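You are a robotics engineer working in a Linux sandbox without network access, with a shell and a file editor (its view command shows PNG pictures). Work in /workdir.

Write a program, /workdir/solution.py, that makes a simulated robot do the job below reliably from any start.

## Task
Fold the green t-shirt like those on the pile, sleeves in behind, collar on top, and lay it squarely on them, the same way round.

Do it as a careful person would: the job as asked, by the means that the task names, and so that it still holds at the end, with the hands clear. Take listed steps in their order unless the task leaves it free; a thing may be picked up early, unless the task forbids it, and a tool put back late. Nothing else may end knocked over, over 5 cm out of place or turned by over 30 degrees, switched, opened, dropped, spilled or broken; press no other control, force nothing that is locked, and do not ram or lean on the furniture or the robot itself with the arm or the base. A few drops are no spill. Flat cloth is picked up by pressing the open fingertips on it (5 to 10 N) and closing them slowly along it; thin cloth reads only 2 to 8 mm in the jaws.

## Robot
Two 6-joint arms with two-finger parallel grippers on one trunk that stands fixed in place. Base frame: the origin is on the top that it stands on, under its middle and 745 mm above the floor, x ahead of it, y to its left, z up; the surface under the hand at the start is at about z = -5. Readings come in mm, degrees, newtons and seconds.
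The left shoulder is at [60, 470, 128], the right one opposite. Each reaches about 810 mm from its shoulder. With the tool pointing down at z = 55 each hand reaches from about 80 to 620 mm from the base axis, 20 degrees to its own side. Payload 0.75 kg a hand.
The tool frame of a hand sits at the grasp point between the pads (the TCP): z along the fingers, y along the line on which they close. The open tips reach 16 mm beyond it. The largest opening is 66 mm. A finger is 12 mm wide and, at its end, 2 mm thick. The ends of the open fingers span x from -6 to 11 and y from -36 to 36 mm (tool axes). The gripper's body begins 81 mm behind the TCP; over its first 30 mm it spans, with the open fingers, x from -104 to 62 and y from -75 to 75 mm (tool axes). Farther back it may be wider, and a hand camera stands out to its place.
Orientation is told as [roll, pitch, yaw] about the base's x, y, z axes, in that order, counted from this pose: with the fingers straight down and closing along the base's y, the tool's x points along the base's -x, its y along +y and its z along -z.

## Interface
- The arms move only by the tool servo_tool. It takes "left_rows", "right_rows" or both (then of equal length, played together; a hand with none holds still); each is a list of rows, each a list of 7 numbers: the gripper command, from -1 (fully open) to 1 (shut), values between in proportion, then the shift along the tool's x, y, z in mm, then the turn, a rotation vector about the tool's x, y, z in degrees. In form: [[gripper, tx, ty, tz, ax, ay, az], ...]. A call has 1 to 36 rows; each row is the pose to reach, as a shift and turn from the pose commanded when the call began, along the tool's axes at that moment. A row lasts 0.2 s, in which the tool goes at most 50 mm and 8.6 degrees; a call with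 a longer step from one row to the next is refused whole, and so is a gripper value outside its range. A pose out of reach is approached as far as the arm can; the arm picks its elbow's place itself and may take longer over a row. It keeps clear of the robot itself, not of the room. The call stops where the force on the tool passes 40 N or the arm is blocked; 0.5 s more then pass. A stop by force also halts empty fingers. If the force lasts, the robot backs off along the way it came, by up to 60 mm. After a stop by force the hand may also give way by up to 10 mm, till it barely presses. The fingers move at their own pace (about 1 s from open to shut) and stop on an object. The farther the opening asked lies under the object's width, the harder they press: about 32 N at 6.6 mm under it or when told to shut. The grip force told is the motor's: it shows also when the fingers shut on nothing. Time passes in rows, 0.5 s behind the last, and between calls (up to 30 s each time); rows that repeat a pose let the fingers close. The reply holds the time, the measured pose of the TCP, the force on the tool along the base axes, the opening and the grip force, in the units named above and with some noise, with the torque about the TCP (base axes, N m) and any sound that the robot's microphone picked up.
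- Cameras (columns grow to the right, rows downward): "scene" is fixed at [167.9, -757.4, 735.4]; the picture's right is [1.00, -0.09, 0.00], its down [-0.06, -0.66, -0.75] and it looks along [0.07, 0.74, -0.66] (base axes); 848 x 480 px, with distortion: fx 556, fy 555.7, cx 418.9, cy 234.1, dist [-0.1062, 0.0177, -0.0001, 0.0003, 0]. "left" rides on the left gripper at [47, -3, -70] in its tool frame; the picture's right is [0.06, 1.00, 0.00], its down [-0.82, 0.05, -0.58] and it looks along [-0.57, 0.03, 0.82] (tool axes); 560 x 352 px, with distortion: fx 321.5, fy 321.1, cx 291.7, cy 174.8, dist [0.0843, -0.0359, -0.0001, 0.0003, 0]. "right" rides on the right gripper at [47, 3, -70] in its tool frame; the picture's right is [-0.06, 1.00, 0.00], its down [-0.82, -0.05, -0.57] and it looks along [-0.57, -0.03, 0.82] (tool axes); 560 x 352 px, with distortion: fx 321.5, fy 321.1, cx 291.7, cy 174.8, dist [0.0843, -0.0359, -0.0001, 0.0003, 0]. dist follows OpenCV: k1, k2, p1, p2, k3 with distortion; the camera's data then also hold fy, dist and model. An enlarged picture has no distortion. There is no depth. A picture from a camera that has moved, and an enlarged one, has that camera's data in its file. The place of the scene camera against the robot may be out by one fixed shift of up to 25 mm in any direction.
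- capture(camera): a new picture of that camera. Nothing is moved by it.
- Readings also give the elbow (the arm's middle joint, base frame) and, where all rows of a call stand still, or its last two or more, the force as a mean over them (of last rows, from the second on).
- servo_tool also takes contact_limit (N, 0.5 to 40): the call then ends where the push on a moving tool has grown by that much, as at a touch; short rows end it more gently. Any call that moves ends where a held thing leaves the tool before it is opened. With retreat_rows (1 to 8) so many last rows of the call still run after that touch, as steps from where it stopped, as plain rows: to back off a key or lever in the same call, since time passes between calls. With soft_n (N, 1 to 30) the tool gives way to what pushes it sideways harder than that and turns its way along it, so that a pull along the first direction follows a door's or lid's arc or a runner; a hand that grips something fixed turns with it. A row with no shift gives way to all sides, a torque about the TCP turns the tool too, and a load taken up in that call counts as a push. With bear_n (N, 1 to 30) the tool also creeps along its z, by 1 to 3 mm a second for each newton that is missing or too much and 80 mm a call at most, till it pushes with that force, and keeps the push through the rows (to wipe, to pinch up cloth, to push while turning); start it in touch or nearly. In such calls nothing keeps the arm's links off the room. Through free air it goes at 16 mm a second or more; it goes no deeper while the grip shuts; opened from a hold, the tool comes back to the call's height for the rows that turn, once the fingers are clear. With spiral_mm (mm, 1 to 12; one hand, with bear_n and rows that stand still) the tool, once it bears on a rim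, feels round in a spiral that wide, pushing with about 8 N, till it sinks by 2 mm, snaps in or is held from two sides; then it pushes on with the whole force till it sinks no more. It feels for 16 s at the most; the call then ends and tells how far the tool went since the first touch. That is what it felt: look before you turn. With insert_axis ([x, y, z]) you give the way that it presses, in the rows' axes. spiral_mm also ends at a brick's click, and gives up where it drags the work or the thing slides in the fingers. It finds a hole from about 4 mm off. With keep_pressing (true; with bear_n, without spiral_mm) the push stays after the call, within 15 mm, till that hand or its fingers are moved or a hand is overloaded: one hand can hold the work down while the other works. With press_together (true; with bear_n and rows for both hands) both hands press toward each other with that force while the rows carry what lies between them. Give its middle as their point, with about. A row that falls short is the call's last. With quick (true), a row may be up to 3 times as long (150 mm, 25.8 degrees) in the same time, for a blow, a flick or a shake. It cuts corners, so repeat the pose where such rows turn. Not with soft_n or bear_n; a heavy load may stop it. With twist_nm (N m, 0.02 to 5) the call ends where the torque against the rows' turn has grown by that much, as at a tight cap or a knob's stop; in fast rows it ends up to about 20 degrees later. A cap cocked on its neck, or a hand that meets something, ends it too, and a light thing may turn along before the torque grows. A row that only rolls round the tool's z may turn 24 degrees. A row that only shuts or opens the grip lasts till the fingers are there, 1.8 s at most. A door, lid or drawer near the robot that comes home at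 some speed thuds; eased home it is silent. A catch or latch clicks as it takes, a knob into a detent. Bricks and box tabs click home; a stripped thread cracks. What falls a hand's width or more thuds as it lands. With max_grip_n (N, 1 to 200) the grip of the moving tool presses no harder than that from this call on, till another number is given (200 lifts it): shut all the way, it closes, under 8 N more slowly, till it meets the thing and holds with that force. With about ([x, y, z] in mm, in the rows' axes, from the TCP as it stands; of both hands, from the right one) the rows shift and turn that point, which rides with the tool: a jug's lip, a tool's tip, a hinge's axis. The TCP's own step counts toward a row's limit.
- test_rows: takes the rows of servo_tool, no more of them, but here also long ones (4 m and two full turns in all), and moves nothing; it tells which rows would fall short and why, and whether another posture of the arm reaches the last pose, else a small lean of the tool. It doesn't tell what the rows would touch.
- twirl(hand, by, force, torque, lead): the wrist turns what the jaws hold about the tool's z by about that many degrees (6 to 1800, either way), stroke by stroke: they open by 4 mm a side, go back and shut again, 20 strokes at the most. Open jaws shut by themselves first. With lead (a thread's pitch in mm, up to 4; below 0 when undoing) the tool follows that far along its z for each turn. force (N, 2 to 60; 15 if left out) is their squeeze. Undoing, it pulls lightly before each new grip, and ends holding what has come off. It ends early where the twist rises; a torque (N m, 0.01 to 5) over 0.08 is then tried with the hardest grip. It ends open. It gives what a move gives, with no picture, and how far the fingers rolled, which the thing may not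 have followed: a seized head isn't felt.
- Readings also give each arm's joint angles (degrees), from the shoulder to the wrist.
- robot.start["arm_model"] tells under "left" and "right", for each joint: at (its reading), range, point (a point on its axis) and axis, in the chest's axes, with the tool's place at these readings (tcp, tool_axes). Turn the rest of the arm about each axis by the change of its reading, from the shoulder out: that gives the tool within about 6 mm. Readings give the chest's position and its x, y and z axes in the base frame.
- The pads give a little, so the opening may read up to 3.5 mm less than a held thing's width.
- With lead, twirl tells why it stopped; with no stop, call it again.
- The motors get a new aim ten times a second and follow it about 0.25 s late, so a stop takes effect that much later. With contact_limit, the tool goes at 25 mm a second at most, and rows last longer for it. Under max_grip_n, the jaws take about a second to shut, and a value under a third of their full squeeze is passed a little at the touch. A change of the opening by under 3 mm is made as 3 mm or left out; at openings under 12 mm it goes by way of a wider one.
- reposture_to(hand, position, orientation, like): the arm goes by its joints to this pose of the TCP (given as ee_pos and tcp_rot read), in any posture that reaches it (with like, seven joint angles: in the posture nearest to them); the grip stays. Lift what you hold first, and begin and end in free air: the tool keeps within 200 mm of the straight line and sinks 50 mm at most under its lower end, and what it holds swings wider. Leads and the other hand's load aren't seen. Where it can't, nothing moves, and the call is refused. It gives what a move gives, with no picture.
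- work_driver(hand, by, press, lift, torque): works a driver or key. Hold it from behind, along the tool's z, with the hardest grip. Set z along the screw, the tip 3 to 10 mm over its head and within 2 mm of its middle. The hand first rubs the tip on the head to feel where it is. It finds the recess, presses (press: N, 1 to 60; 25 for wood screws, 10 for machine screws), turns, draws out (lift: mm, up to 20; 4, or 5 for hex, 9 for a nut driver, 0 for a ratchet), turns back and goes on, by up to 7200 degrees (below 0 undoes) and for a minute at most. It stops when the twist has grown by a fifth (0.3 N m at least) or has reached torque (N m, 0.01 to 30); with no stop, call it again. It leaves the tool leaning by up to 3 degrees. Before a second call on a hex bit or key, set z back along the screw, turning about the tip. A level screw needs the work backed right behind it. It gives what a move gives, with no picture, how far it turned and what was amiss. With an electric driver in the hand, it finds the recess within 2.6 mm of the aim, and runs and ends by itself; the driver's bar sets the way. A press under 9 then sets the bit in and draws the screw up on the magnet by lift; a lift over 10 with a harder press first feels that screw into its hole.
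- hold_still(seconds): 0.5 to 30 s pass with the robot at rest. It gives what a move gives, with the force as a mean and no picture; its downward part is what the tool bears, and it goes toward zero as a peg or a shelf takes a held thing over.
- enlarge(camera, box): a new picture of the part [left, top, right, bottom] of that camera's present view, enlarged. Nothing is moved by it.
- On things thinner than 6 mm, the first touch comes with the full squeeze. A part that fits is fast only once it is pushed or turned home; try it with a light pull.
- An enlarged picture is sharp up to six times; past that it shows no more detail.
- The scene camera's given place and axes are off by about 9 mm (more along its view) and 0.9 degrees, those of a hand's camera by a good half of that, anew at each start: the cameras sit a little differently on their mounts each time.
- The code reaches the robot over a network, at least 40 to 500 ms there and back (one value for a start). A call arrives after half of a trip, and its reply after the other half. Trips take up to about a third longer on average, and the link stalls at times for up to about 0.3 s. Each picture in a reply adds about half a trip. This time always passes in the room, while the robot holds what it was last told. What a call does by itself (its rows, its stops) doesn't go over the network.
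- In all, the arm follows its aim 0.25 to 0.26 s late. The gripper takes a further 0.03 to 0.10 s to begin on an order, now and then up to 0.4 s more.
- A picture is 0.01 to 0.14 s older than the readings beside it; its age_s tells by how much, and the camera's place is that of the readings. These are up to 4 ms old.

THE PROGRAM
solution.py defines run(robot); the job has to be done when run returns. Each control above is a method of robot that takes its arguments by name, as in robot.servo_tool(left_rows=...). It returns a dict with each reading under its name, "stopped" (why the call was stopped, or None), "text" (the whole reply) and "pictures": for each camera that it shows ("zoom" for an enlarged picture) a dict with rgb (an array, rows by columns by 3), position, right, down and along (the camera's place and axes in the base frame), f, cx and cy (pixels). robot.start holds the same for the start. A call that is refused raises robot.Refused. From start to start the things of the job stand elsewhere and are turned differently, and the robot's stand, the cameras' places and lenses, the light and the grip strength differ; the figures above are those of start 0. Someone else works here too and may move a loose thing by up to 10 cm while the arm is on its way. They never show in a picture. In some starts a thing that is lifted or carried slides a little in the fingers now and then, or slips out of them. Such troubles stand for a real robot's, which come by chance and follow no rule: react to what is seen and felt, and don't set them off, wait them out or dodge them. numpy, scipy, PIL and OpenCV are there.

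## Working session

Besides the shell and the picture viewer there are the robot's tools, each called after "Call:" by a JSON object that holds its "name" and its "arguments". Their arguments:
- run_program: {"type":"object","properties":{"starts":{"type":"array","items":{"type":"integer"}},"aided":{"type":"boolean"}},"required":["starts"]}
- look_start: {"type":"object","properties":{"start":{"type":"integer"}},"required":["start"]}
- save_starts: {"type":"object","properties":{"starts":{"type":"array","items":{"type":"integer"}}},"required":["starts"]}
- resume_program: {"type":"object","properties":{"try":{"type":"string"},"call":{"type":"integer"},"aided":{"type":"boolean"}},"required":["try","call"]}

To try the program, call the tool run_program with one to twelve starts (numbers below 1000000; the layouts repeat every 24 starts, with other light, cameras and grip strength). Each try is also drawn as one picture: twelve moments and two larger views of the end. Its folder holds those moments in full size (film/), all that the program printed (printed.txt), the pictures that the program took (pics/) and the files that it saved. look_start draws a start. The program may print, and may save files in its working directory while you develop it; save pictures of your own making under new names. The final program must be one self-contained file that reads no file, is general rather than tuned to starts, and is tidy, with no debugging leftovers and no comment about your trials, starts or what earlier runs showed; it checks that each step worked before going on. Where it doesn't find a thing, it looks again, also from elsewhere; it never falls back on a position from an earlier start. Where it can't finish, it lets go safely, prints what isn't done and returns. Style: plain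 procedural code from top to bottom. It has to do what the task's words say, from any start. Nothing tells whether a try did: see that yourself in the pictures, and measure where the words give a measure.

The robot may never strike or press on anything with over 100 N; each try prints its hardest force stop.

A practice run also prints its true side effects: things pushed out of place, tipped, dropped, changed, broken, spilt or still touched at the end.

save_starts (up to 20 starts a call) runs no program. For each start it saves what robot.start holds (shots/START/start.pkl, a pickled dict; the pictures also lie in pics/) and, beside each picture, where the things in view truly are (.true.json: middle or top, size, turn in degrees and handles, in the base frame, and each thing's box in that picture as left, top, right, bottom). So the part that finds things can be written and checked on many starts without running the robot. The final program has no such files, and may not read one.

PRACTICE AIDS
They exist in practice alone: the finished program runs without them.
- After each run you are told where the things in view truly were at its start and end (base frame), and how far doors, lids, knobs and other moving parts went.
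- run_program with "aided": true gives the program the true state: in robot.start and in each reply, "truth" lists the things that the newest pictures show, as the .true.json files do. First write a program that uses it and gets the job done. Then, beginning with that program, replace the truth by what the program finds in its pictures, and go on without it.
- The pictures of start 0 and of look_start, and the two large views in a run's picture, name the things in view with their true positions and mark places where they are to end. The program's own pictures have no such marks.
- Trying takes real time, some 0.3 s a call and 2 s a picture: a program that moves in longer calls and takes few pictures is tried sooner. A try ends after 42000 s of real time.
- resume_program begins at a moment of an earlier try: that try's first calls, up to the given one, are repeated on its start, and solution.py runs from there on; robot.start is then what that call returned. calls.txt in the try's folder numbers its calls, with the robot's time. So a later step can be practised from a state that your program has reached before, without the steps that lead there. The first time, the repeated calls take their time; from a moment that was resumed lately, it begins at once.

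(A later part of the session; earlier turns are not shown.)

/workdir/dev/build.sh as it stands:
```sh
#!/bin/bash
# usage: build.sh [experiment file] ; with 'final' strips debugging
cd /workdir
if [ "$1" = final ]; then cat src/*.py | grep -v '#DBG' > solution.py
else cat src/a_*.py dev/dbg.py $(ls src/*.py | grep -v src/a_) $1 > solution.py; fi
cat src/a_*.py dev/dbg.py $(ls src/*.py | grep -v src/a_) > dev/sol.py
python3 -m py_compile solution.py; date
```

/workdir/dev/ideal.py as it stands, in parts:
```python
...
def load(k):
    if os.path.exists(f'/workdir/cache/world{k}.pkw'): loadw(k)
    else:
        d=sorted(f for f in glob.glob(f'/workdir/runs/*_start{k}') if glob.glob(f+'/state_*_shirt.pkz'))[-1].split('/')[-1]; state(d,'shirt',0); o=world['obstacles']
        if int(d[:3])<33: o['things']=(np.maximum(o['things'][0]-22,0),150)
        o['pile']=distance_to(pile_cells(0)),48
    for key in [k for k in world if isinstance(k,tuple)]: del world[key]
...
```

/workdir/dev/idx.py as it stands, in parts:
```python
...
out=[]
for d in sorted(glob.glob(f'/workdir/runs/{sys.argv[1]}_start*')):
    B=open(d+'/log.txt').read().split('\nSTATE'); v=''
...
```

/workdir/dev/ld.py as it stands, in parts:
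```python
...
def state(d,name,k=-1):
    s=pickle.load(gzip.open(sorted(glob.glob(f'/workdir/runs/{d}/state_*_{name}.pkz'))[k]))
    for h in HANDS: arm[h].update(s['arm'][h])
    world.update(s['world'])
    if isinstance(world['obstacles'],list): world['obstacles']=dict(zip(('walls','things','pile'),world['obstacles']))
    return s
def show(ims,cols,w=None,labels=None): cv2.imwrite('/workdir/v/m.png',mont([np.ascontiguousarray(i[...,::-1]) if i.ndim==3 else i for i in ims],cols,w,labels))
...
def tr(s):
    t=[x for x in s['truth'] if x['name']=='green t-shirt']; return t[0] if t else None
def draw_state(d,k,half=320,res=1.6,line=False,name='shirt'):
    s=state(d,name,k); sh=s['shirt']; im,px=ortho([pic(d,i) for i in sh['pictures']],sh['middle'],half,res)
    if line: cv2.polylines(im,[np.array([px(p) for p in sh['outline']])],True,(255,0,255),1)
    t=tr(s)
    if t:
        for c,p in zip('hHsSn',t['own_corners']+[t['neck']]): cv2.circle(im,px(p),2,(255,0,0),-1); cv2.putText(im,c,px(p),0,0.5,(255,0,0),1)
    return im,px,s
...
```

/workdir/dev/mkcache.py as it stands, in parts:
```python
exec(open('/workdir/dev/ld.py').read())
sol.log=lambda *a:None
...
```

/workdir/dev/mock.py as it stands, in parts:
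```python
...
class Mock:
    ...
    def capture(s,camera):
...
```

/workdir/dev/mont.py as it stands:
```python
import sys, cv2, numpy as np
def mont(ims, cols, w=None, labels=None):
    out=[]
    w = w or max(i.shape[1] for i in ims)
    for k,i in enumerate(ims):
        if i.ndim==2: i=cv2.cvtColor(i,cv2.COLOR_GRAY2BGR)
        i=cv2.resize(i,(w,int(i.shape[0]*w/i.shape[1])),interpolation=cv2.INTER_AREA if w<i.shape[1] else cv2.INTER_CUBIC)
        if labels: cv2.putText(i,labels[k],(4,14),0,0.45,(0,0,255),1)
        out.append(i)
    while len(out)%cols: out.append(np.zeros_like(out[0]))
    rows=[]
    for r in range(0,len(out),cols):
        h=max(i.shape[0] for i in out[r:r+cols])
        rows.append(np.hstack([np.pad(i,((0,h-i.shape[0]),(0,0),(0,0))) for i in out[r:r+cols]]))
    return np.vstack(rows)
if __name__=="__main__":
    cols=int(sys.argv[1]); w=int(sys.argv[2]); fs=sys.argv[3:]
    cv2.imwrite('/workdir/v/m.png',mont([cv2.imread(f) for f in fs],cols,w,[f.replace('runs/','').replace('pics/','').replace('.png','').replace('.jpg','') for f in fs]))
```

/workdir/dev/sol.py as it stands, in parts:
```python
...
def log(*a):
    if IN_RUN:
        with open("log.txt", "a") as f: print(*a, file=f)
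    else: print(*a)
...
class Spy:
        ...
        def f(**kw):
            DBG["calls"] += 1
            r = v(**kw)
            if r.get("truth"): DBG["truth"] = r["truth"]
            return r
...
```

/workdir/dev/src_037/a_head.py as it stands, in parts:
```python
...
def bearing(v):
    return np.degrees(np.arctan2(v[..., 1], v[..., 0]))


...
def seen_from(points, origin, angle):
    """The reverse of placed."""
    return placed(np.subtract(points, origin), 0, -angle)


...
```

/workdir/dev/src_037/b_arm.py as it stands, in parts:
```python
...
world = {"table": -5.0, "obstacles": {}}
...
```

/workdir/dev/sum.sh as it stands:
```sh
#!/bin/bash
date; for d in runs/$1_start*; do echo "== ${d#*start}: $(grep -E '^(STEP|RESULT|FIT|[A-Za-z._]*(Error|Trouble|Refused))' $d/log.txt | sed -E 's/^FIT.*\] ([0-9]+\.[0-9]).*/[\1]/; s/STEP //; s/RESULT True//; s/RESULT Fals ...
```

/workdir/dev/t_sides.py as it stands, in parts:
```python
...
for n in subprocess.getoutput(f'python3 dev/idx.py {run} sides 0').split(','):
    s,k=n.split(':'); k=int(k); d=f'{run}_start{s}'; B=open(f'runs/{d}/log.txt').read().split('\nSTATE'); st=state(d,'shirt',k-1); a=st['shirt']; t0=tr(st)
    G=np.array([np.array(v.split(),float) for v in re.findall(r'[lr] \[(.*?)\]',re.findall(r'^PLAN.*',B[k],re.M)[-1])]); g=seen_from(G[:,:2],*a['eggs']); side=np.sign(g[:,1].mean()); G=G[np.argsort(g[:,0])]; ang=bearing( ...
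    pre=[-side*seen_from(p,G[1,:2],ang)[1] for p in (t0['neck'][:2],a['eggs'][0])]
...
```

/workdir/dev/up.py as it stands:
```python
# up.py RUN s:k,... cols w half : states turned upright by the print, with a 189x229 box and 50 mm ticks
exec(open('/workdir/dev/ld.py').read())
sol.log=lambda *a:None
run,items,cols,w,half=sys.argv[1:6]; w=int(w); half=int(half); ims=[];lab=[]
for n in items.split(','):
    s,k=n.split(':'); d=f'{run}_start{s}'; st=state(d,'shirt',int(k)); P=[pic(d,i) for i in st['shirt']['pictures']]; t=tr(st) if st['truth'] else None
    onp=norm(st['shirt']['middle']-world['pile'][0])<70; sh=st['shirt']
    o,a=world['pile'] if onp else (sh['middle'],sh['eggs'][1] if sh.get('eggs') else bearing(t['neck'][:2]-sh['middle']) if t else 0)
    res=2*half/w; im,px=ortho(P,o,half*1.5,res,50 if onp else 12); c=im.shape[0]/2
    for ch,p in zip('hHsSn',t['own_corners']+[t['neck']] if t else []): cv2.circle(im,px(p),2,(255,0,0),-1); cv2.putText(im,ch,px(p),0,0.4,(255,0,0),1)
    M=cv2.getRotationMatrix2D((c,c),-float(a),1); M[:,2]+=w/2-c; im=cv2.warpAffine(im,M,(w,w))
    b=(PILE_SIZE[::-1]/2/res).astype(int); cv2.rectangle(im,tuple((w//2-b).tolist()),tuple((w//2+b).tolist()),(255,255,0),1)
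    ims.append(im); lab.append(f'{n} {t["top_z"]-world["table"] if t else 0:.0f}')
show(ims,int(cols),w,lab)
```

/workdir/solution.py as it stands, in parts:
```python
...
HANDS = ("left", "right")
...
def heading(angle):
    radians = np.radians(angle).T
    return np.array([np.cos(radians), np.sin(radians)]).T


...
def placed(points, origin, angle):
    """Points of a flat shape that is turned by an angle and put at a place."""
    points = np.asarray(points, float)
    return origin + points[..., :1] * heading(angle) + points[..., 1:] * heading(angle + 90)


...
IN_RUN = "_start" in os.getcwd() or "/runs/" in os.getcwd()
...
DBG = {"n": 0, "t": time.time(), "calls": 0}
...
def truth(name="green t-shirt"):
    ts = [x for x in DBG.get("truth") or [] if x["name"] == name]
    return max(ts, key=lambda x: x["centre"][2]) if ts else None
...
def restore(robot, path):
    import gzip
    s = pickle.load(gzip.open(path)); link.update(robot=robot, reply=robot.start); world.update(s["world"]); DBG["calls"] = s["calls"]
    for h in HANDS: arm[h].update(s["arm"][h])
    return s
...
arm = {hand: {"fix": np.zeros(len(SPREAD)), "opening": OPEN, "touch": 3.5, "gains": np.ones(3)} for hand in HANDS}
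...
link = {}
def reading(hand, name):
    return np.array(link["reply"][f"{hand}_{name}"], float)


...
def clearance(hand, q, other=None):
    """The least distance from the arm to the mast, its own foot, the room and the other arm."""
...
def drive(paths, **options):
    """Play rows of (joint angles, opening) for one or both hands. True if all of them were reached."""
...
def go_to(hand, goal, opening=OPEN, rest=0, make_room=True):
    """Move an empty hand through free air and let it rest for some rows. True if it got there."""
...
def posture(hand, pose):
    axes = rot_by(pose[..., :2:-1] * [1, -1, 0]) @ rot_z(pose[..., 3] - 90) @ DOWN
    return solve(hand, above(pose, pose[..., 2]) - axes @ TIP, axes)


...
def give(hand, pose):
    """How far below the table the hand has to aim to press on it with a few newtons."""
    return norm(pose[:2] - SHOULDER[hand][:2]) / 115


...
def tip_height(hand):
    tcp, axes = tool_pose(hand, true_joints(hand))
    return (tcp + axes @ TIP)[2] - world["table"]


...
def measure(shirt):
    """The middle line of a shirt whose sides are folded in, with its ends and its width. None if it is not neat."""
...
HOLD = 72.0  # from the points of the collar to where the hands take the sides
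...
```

View /workdir/v/m1.png

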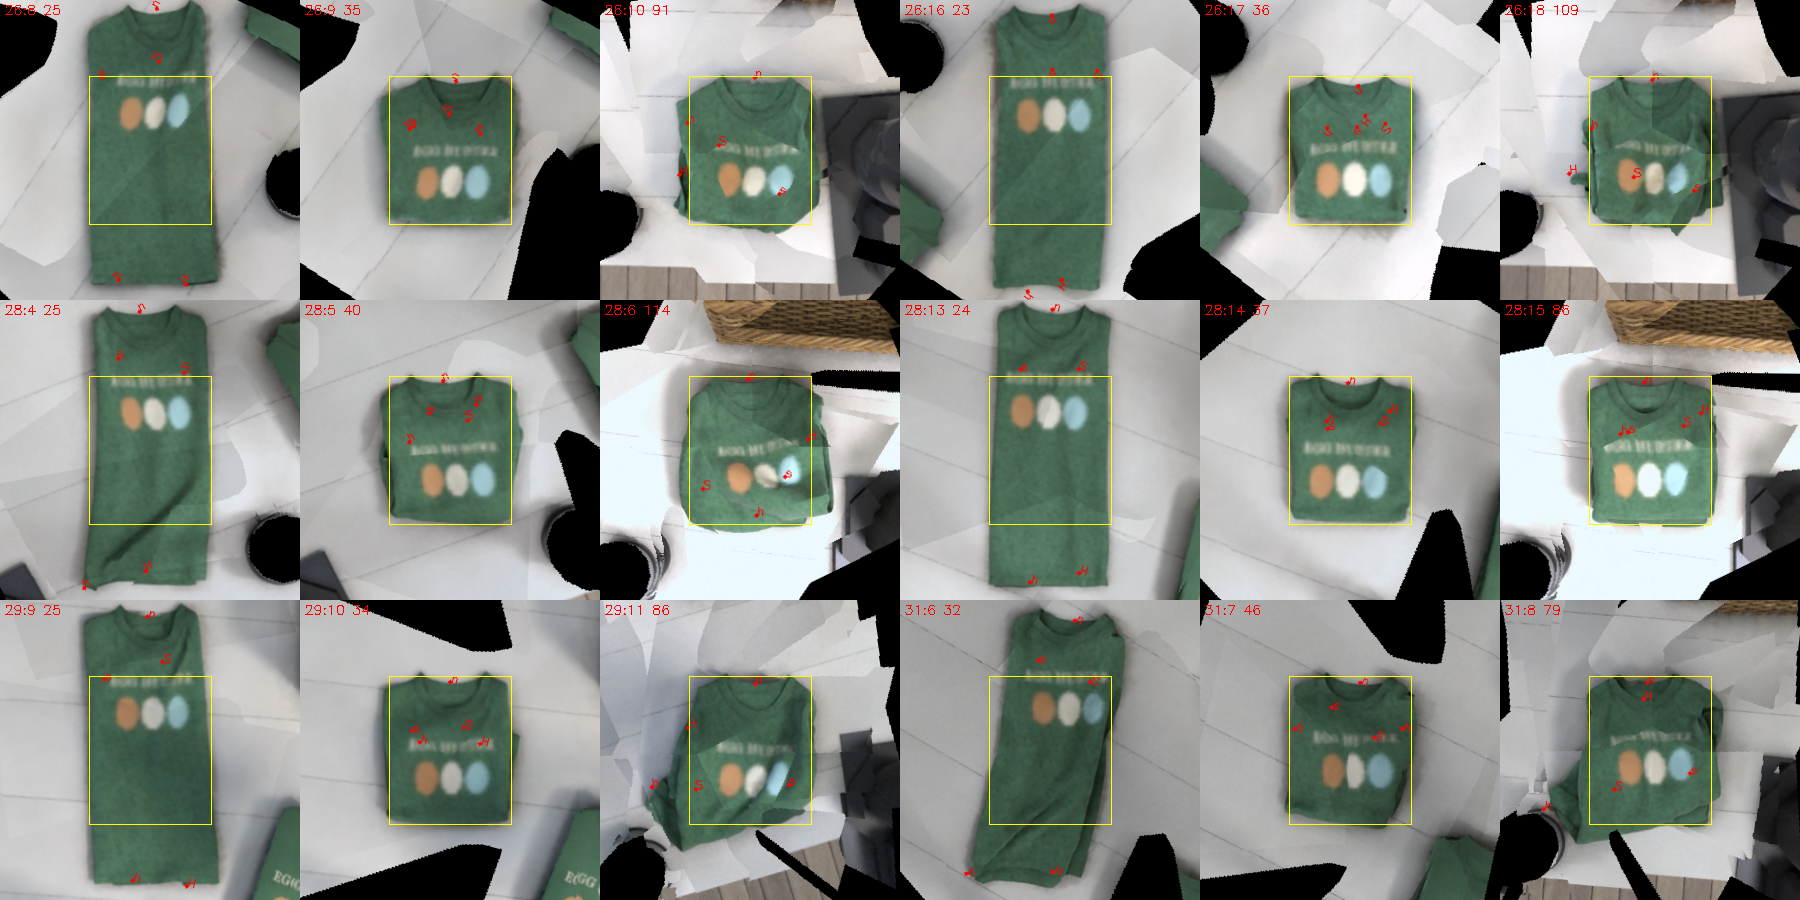

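View /workdir/v/m.png

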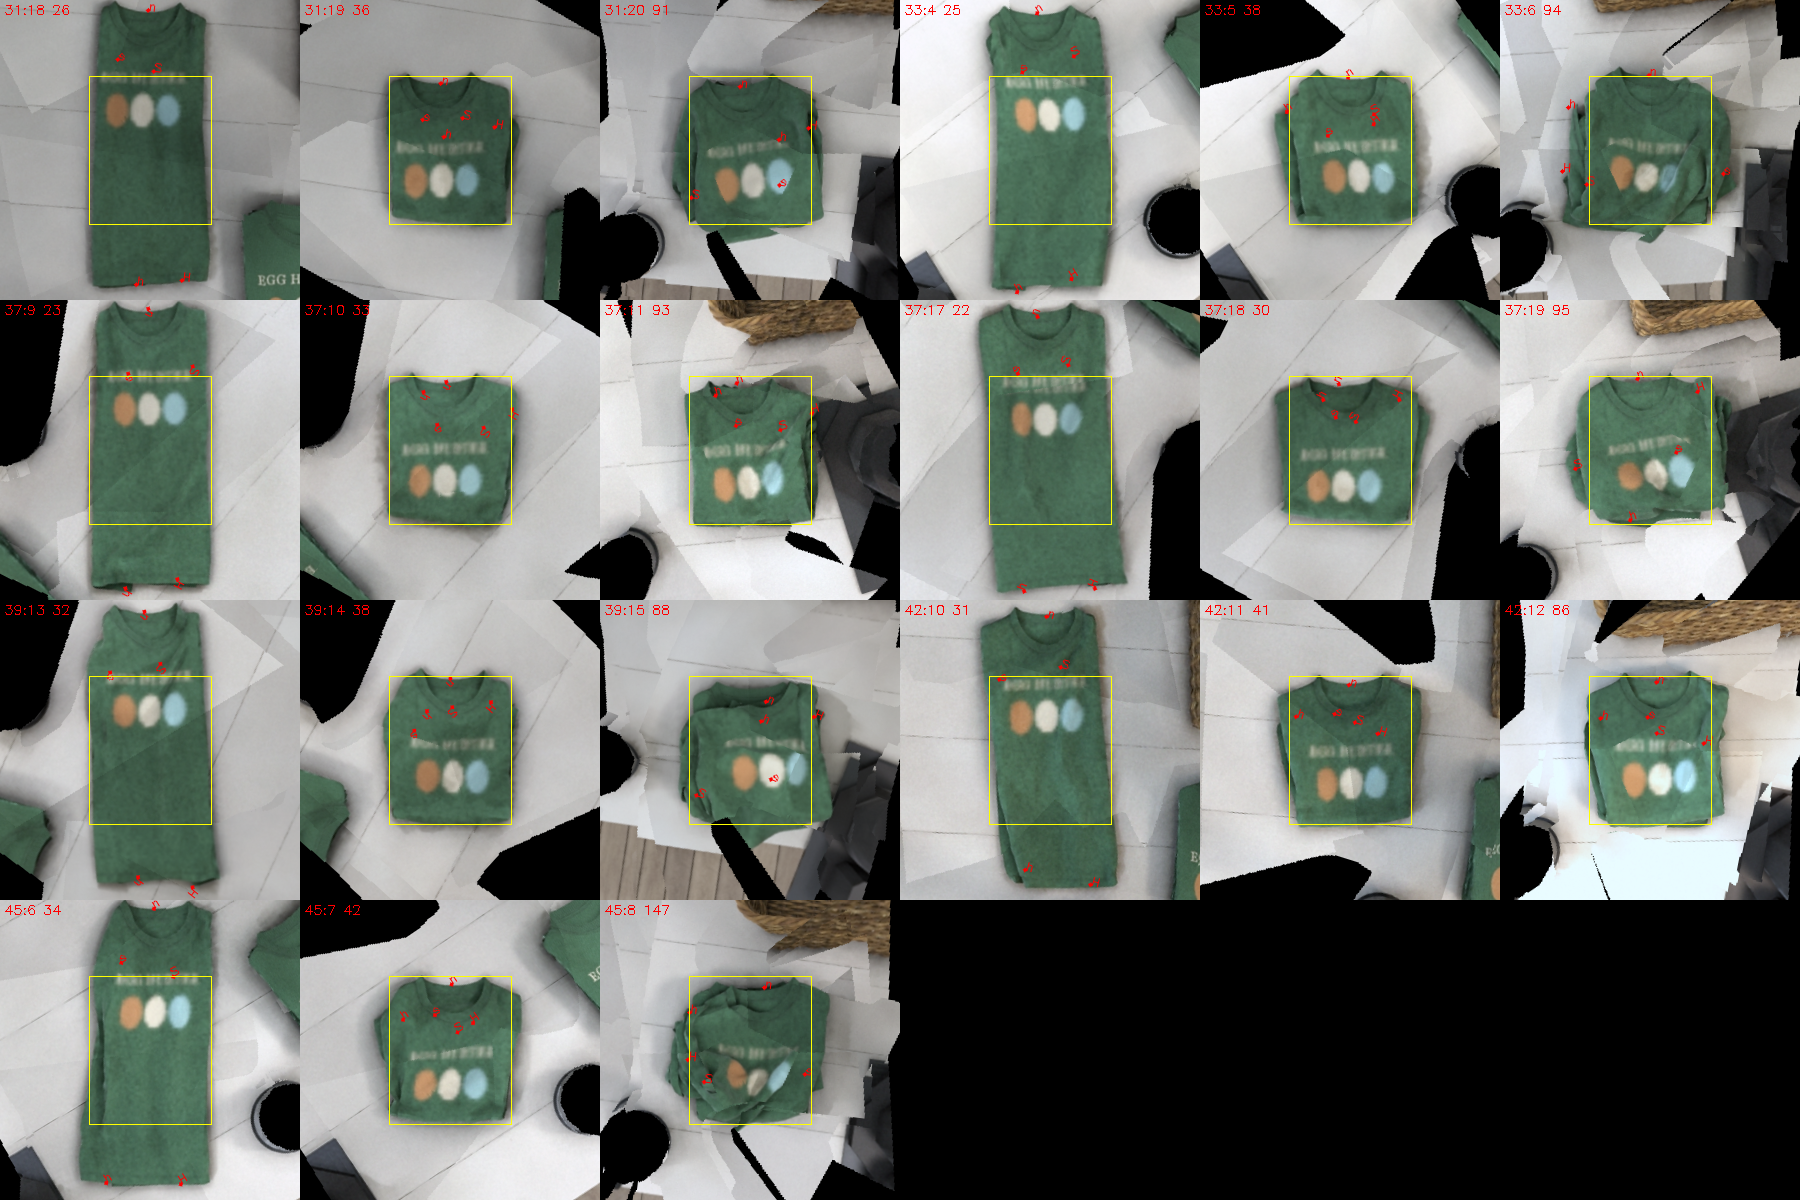

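```bash
cd /workdir; export OMP_NUM_THREADS=1; cat > dev/onto.py <<'E'
# onto.py RUN : grips of each transfer, true places (packet frame, from the pinch line) before and after
exec(open('/workdir/dev/ld.py').read())
import re
for d in sorted(glob.glob(f'runs/{sys.argv[1]}_start*')):
    B=open(d+'/log.txt').read().split('\nSTATE')
    for k,b in enumerate(B[:-1]):
        if 'STEP onto' not in b or 'RESULT True' not in b: continue
        s=state(d[5:],'shirt',k-1); t=tr(s); t2=tr(state(d[5:],'shirt',k)); P=[np.array(v.split(),float) for v in re.findall(r'\[(.*?)\]',re.findall(r'^PLAN.*',b,re.M)[0])]
        a=np.array([P[0][:2],P[2][:2]]); e=np.array([P[1][:2],P[3][:2]]); f=lambda t,a:seen_from(np.array(t['own_corners'])[:,:2],a.mean(0),bearing(a[0]-a[1])-90).round().astype(int).tolist()
        pin=re.findall(r'pinch t=\S+ (.) \[(.*?)\] err \[(.*?)\] F \[(.*?)\] w (\S+)',b); pl=re.findall(r'play t=\S+ (.) .* w (\S+)',b)
        print(d[-2:],k,'lean',[seen_from(p[4:],0,bearing(a[0]-a[1])-90).round().tolist() for p in P[::2]],'z/F/w',[(round(float(p[1].split()[2])+float(p[2].split()[2])-16-world['table']),round(float(p[3].split(',')[2])),round(float(p[4]),1)) for p in pin],[float(p[1]) for p in pl][-2:])
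        print('     ',str(f(t,a)).replace(' ',''),'->',str(f(t2,e)).replace(' ',''))
E
python3 dev/onto.py 037
```

```text
26 10 lean [[0.0, -5.0], [0.0, 15.0]] z/F/w [(8, 7, 57.8), (5, 9, 57.8), (8, 6, 7.6), (5, 10, 5.6)] [6.9, 5.0]
      [[7,-60],[15,48],[3,-53],[-16,1]] -> [[2,-95],[81,-109],[111,45],[37,-48]]
26 18 lean [[-30.0, -5.0], [0.0, 15.0]] z/F/w [(13, 10, 58.4), (6, 10, 57.8), (12, 5, 4.0), (7, 13, 5.9)] [4.0, 5.3]
      [[4,-35],[-15,23],[3,10],[-3,53]] -> [[9,-89],[77,-124],[104,69],[83,-24]]
28 6 lean [[-0.0, -15.0], [0.0, 15.0]] z/F/w [(9, 4, 58.0), (10, 7, 58.0), (6, 4, 4.2), (7, 3, 3.4)] [4.2, 3.4]
      [[32,-62],[-27,40],[-13,-32],[-3,27]] -> [[146,9],[30,89],[87,53],[106,-73]]
28 15 lean [[0.0, -15.0], [-0.0, 15.0]] z/F/w [(9, 5, 58.0), (11, 4, 57.7), (10, 6, 8.7), (11, 5, 8.7)] [7.8, 8.1]
      [[-3,-37],[-18,60],[9,-35],[0,46]] -> [[18,-44],[-15,78],[15,-32],[6,52]]
29 11 lean [[0.0, -15.0], [-0.0, 15.0]] z/F/w [(10, 7, 58.0), (10, 8, 58.1), (6, 6, 3.5), (6, 6, 3.4)] [3.4, 3.4]
      [[29,-43],[36,50],[12,-54],[9,26]] -> [[100,-147],[11,-92],[98,64],[104,-80]]
31 8 lean [[-0.0, -15.0], [0.0, 15.0]] z/F/w [(7, 4, 58.0), (9, 8, 58.0), (5, 7, 5.0), (8, 4, 4.4)] [4.2, 4.4]
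      [[21,-88],[3,75],[-18,-35],[22,35]] -> [[140,-163],[-29,-11],[85,60],[109,-55]]
31 20 lean [[0.0, -15.0], [-0.0, 15.0]] z/F/w [(8, 8, 58.2), (9, 6, 58.2), (6, 8, 8.0), (5, 3, 3.1)] [6.9, 3.1]
      [[24,-13],[7,65],[-1,-46],[-6,16]] -> [[31,42],[14,89],[100,43],[120,-91]]
33 6 lean [[-0.0, -15.0], [0.0, 15.0]] z/F/w [(9, 5, 58.1), (6, 9, 57.8), (5, 4, 3.6), (4, 8, 9.2)] [3.3, 8.2]
      [[-18,-87],[12,46],[24,-26],[-3,46]] -> [[-16,-122],[82,-132],[86,115],[102,-94]]
37 11 lean [[-43.0, -4.0], [-4.0, 14.0]] z/F/w [(6, 2, 58.1), (6, 9, 57.7), (3, 7, 7.0), (4, 10, 5.9)] [5.5, 5.1]
      [[-46,-43],[-24,93],[4,-21],[6,50]] -> [[-36,-52],[-10,97],[10,-19],[16,49]]
37 19 lean [[30.0, -15.0], [0.0, 25.0]] z/F/w [(6, 3, 58.1), (9, 3, 57.7), (4, 6, 4.7), (4, 1, 3.1)] [4.3, 3.1]
      [[-40,-48],[-48,69],[-15,-27],[-9,5]] -> [[149,-21],[-47,83],[45,49],[70,-105]]
39 15 lean [[-40.0, 6.0], [6.0, 17.0]] z/F/w [(9, 4, 58.0), (9, 10, 57.5), (10, 9, 7.0), (3, 3, 1.8)] [6.5, 1.8]
      [[-10,-35],[-24,62],[20,-56],[-17,4]] -> [[6,17],[-2,98],[95,32],[119,-82]]
42 12 lean [[-33.0, -7.0], [0.0, 15.0]] z/F/w [(12, 6, 58.6), (9, 3, 57.6), (12, 6, 5.4), (5, 2, 3.8)] [4.8, 3.8]
      [[-10,-84],[17,41],[-14,-25],[-1,7]] -> [[-1,-78],[36,81],[-4,-6],[21,8]]
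45 8 lean [[-0.0, -15.0], [0.0, 15.0]] z/F/w [(12, 4, 58.1), (10, 8, 57.5), (12, 7, 4.4), (6, 7, 3.4)] [4.4, 3.4]
      [[-8,-68],[-2,39],[-16,-19],[11,15]] -> [[-17,-92],[57,-95],[78,85],[90,-69]]
```

```bash
cd /workdir; cat dev/e10.py; cat dev/film.py
```

```text
def filmed(plan,n):
    hands=list(plan["grasps"]); opening=max(g["opening"] for g in plan["grasps"].values())
    log("PLAN", *[f"{h[0]} {w[0]} -> {w[-2]}" for h, w in plan["poses"].items()])
    for h in hands: go_to(h,plan["down"][h][0],opening,make_room=h==hands[0])
    pinch(plan,opening); N=len(plan["carry"][hands[0]])
    for i in range(0,N,n):
        play({h:w[i:i+n] for h,w in plan["carry"].items()},SHUT,quick=True); cam="scene"
        r=link["robot"].capture(camera=cam); cv2.imwrite(f"f{DBG['calls']:03d}.png",r["pictures"][cam]["rgb"][...,::-1])
    drive({hand: [(q, 26) for q in [arm[hand]["q"]] + way] for hand, way in plan["away"].items()}, quick=True)
    for h in hands: tuck(h)
def log_shape(shirt):
    p=measure(shirt); t=truth(); o,a=(p["origin"],p["angle"]) if p else shirt["eggs"]
    log("TRUE shape",*[seen_from(np.array(t[k])[...,:2],o,a).round().astype(int).tolist() for k in ("corners","own_corners","neck")],round(t["top_z"]-world["table"]))
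# film.py RUNDIR cols w [crop x0,y0,x1,y1]
exec(open('/workdir/dev/ld.py').read())
d=sys.argv[1]; c=eval(sys.argv[4]) if len(sys.argv)>4 else (0,0,999,999)
os.system(f"python3 dev/up.py {d.split('_')[0]} {d.split('start')[1]}:-1 1 400 190"); last=cv2.imread('v/m.png')[...,::-1]
ims=[cv2.imread(f)[c[1]:c[3],c[0]:c[2],::-1] for f in sorted(glob.glob(f'runs/{d}/f[0-9]*.png'))]
if ims: h,w=ims[0].shape[:2]; l=np.zeros((h,w,3),np.uint8); m=min(h,w); l[:m,:m]=cv2.resize(last,(m,m)); show(ims+[l],int(sys.argv[2]),int(sys.argv[3]))
os.system(f"date; grep -E -A12 '^CRASH' runs/{d}/log.txt; grep -E '^(TRUE|TRACK|EGGS|MEAS|RESULT)' runs/{d}/log.txt | cut -c1-170")
```

```bash
cd /workdir; export OMP_NUM_THREADS=1
python3 - <<'E'
import glob,re,collections
W=collections.defaultdict(list)
for d in glob.glob('/workdir/runs/037*'):
    for b in open(d+'/log.txt').read().split('\nSTEP ')[1:]:
        w=re.findall(r'play t=\S+ (.) .* w (\S+)',b.split('RESULT')[0]); W[b.split()[0]]+=[float(v) for v in dict(w).values()]
for k,v in W.items(): print(k,*sorted(v)[::max(1,len(v)//18)])
E
for s in 28 33 29 31; do ls runs/037_start$s | grep state | head -11 | tr '\n' ' '; echo; done; grep -h '>>' runs/037_start*/log.txt | sed -E 's/[0-9.]+/N/g' | cut -c1-170 | sort | uniq -c | sort -rn | head
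```

```text
shake 1.2 2.0 2.0 2.3 2.6 2.6 2.9 2.9 3.0 3.1 3.1 3.2 3.3 3.4 3.5 3.7 3.8 4.0 4.3 65.5
stretch2 2.3 2.6 2.7 2.9 2.9 3.0 3.1 3.2 3.3 3.4 3.4 3.5 3.5 3.6 3.6 3.7 3.8 3.8 3.9 4.0 4.2 4.2 4.6 6.2
hem 2.3 2.4 2.6 3.0 3.0 3.0 3.1 3.1 3.1 3.2 3.4 3.5 3.6 4.6 65.6 66.0 66.0 66.0
sidesin 2.3 2.9 3.3 3.5 3.6 3.6 3.6 3.6 3.7 3.8 3.8 3.9 3.9 4.0 4.0 4.0 4.1 4.2 4.6 4.6
inhalf 2.8 3.1 3.1 3.3 3.5 3.8 4.0 4.0 4.2 4.3 4.5 4.5 4.8 4.9 5.0 5.1 5.3 5.5 5.5 5.8 5.9 6.1 6.3 6.3 6.6 6.7 6.7 6.8 6.9 7.0 7.0 7.1 7.3 7.3
onto 1.8 3.1 3.1 3.3 3.4 3.4 3.4 3.4 3.8 4.0 4.2 4.2 4.3 4.4 4.4 4.8 5.0 5.1 5.3 5.5 6.5 6.9 6.9 7.8 8.1 8.2
stretch1 2.0 2.0 2.3 2.3 2.4 2.5 2.5 2.5 2.6 2.6 2.8 2.9 2.9 2.9 3.0 3.1 3.1 3.1 3.1 3.2 3.4 3.5 3.6 3.6 3.6 3.8 3.9 4.3
shoulders 2.9 2.9 3.1 3.1 3.2 3.2 3.3 3.4 3.4 3.5 3.5 3.5 3.6 3.6 3.6 3.6 3.6 3.7 3.8 3.8 3.8 3.8 3.9 3.9 4.0 4.0 4.0 4.2 4.2 4.2 4.4 4.6
again 1.7 2.6 3.0 3.2 3.6 3.8 3.8 4.3
edge 2.6 2.9 3.0 3.1 3.3 3.3 3.4 3.5 3.5 3.5 3.5 3.6 4.0 4.0 4.3 4.4
leftside 2.9 3.2 3.3 3.3 3.6 3.6
collar 3.0 4.0
rightside 3.2 3.8
state_096_shirt.pkz state_121_shirt.pkz state_147_shirt.pkz state_172_shirt.pkz state_200_shirt.pkz state_221_shirt.pkz state_241_shirt.pkz state_295_shirt.pkz state_314_shirt.pkz state_338_shirt.pkz state_358_shirt.pkz 
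state_096_shirt.pkz state_113_shirt.pkz state_136_shirt.pkz state_158_shirt.pkz state_184_shirt.pkz state_204_shirt.pkz state_222_shirt.pkz state_277_shirt.pkz state_298_shirt.pkz state_321_shirt.pkz state_344_shirt.pkz 
state_126_shirt.pkz state_149_shirt.pkz state_172_shirt.pkz state_197_shirt.pkz state_215_shirt.pkz state_238_shirt.pkz state_255_shirt.pkz state_283_shirt.pkz state_307_shirt.pkz state_332_shirt.pkz state_353_shirt.pkz 
state_097_shirt.pkz state_119_shirt.pkz state_139_shirt.pkz state_165_shirt.pkz state_187_shirt.pkz state_211_shirt.pkz state_233_shirt.pkz state_253_shirt.pkz state_273_shirt.pkz state_324_shirt.pkz state_341_shirt.pkz 
      3    >> ["right hand out of reach, approached as far as the arm can: row N (row N: the arm would meet the robot's body; short by N mm and N degrees)"]
      1    >> ['the right upper arm leant on something, up to N N']
      1    >> ['stopped in row N (right hand): the force on the tool passed its limit at N N (the readings are from after the stop); the commanded pose is now the measured one']
      1    >> ['right hand out of reach, approached as far as the arm can: row N (row N: joint N at its end (N is at the shoulder); short by N mm and N degrees)']
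      1    >> ["right hand out of reach, approached as far as the arm can: row N (row N: the arm can't take that pose from this posture; short by N mm and N degrees)"]
```

```bash
cd /workdir; export OMP_NUM_THREADS=1; cat > dev/e12.py <<'E'
def shot(cams):
    for cam in cams:
        r=link["robot"].capture(camera=cam); cv2.imwrite(f"f{DBG['calls']:03d}_{cam}.png",r["pictures"][cam]["rgb"][...,::-1])
def key_pose(edge,line,flip,lean,s,h,w,t):
    r=np.radians(t); return np.r_[edge+(s+w/2*np.cos(r))*heading(line),h+(w/2+3)*np.sin(r),line+flip,placed((t,lean),0,line)]
def scoop_test(packet,V,lift=70):
    o,a,x=packet["origin"],packet["angle"],packet["top"]-HOLD; E=placed([(x,y) for y in packet["sides"](x)],o,a); L=[a+90,a-90]
    def mk(h,i):
        g=give(h,E[i]); T=arm[h]["touch"]-2
        for lean in (0,10,-10,20,-20,30,-30):
            for flip in (0,180):
                S=[[(posture(h,key_pose(E[i],L[i],flip,lean,s,T+z-p*g,w,t)),w) for s,z,p,w,t in st] for st in V[h]]
                q=np.array([r[0] for st in S for r in st])
                if (clearance(h,q)>-5).all(): return abs(lean),S
        return 999,None
    _,R=min(((mk("left",i)[0]+mk("right",1-i)[0]+50*(E[i][1]<E[1-i][1]),dict(left=mk("left",i)[1],right=mk("right",1-i)[1])) for i in (0,1)),key=lambda c:c[0]); log("lean",_,E,a)
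    if not IN_RUN: return
    for h in HANDS: go_to(h,*R[h][0][0],make_room=h=="left")
    for k in range(len(R["left"])):
        drive({h:R[h][k] for h in HANDS}); log("TRACK",k,[(round(tip_height(h),1),float(reading(h,"wrist_force")[2]),float(reading(h,"width"))) for h in HANDS]); shot(HANDS)
    shot(["scene"]); log("TRUE",truth()["own_corners"])
def variant(t,w,gap,plough,end,press=1,lift=70):
    "stages of (outer tip inward of the edge, height, press, opening, tilt)"
    return [[(-gap,z,p,w,t) for z,p in ((70,0),(40,0),(10,0),(3,0),(0,press),(0,press))],
            [(s,0,press,w,t) for s in np.linspace(-gap,plough,5)[1:]],
            [(plough+(end-plough)*k,0,press,w*(1-k),t) for k in (.15,.3,.45,.6)],
            [(plough+(end-plough)*k,0,press,w*(1-k),t) for k in (.78,1,1,1)],
            [(end,z,0,0,t) for z in np.linspace(15,lift,3)]]
E
cat > dev/e.py <<'E'
@guarded
def run(robot):
    s=restore(robot,"/workdir/runs/037_start33/state_204_shirt.pkz")
    scoop_test(measure(s["shirt"]),VV)
E
cat > dev/sc.sh <<'E'
#!/bin/bash
# sc.sh 'left variant' 'right variant'
cd /workdir; (cat dev/e12.py dev/e.py; echo "VV=dict(left=$1,right=$2)") > /tmp/e.py; dev/build.sh /tmp/e.py
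OMP_NUM_THREADS=1 python3 -c "
exec(open('solution.py').read())
import gzip,re; s=pickle.load(gzip.open(re.findall(r'\"(/work.*?)\"',open('dev/e.py').read())[0])); world.update(s['world']); [arm[h].update(s['arm'][h]) for h in HANDS]; scoop_test(measure(s['shirt']),VV)"
E
cat > dev/scv.py <<'E'
exec(open('/workdir/dev/ld.py').read())
ims=[]
for d in sorted(glob.glob('runs/0*'))[-int(sys.argv[1]):]:
    for h in HANDS: ims+=[np.uint8(255*(cv2.imread(f)[60:340,110:470,::-1]/255)**.7) for f in sorted(glob.glob(f'{d}/f[0-9]*_{h}.png'))]; 
    os.system(f"grep -E -A12 '^CRASH' {d}/log.txt; grep -E '^(TRUE|TRACK| +>>)' {d}/log.txt | sed 's/np.float64//g' | cut -c1-170")
show(ims,len(ims)//2//int(sys.argv[1]),300)
E
chmod +x dev/sc.sh; dev/sc.sh 'variant(50,66,8,28,28)' 'variant(30,66,8,22,22)'
```

```text
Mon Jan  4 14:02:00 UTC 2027
MEASURE -72 162 offset [11.8 24.5] [185. 192. 197. 199. 201. 203. 206. 208. 212. 211. 207. 185.]
lean 0 [[170.7  10.1]
 [276.8 192.1]] -30.25260094816536
```

Call:
{"name": "resume_program", "arguments": {"try": "037_start33", "call": 204, "aided": true}}

```text
start 33: the program ran to its end; ended at 419 s after 18 calls; force stops 0; side effects: farm tee is still touched; picture: runs/038_start33/film.png
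truly, at the start (base frame, mm): green t-shirt middle [99.0, 229.0, 19.0], its own corners (two of the hem, then the upper outer ends) [[44.0, 222.0, 0.0], [104.0, 234.0, -1.0], [112.0, 161.0, -1.0], [90.0, 352.0, -1.0]], the middle of its top edge [153.0, 250.0, -1.0], 22% lying open; washing basket middle [524.0, -251.0, 63.0], turned -80.0 degrees; folded green t-shirt middle [165.0, -208.0, 29.0], turned -88.0 degrees; folded green t-shirt middle [165.0, -220.0, 8.0], turned -91.0 degrees; porch cactus middle [473.0, 769.0, 78.0], turned -84.0 degrees
truly, at the end (base frame, mm): green t-shirt middle [175.0, 110.0, 41.0], its own corners (two of the hem, then the upper outer ends) [[275.0, 157.0, 69.0], [176.0, 37.0, 43.0], [223.0, 108.0, 33.0], [204.0, 54.0, 44.0]], the middle of its top edge [254.0, 50.0, 43.0], 26% lying open; folded green t-shirt middle [165.0, -208.0, 29.0], turned -88.0 degrees; folded green t-shirt middle [165.0, -220.0, 8.0], turned -91.0 degrees; washing basket middle [524.0, -251.0, 63.0], turned -80.0 degrees
```

```bash
cd /workdir; python3 dev/scv.py 1
```

```text
TRACK 0 [((25.3), 14.0, 64.0), ((18.3), 12.8, 66.0)]
TRACK 1 [((25.8), 17.8, 65.0), ((18.6), 7.9, 66.0)]
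TRACK 2 [((10.5), 10.4, 25.1), ((8.6), 3.0, 24.8)]
TRACK 3 [((4.2), 17.1, 9.2), ((7.8), 0.9, 7.6)]
TRACK 4 [((66.4), -3.7, 8.2), ((72.0), -3.9, 6.3)]
TRUE [[275.0, 157.0, 69.0], [176.0, 37.0, 43.0], [223.0, 108.0, 33.0], [204.0, 54.0, 44.0]]
```

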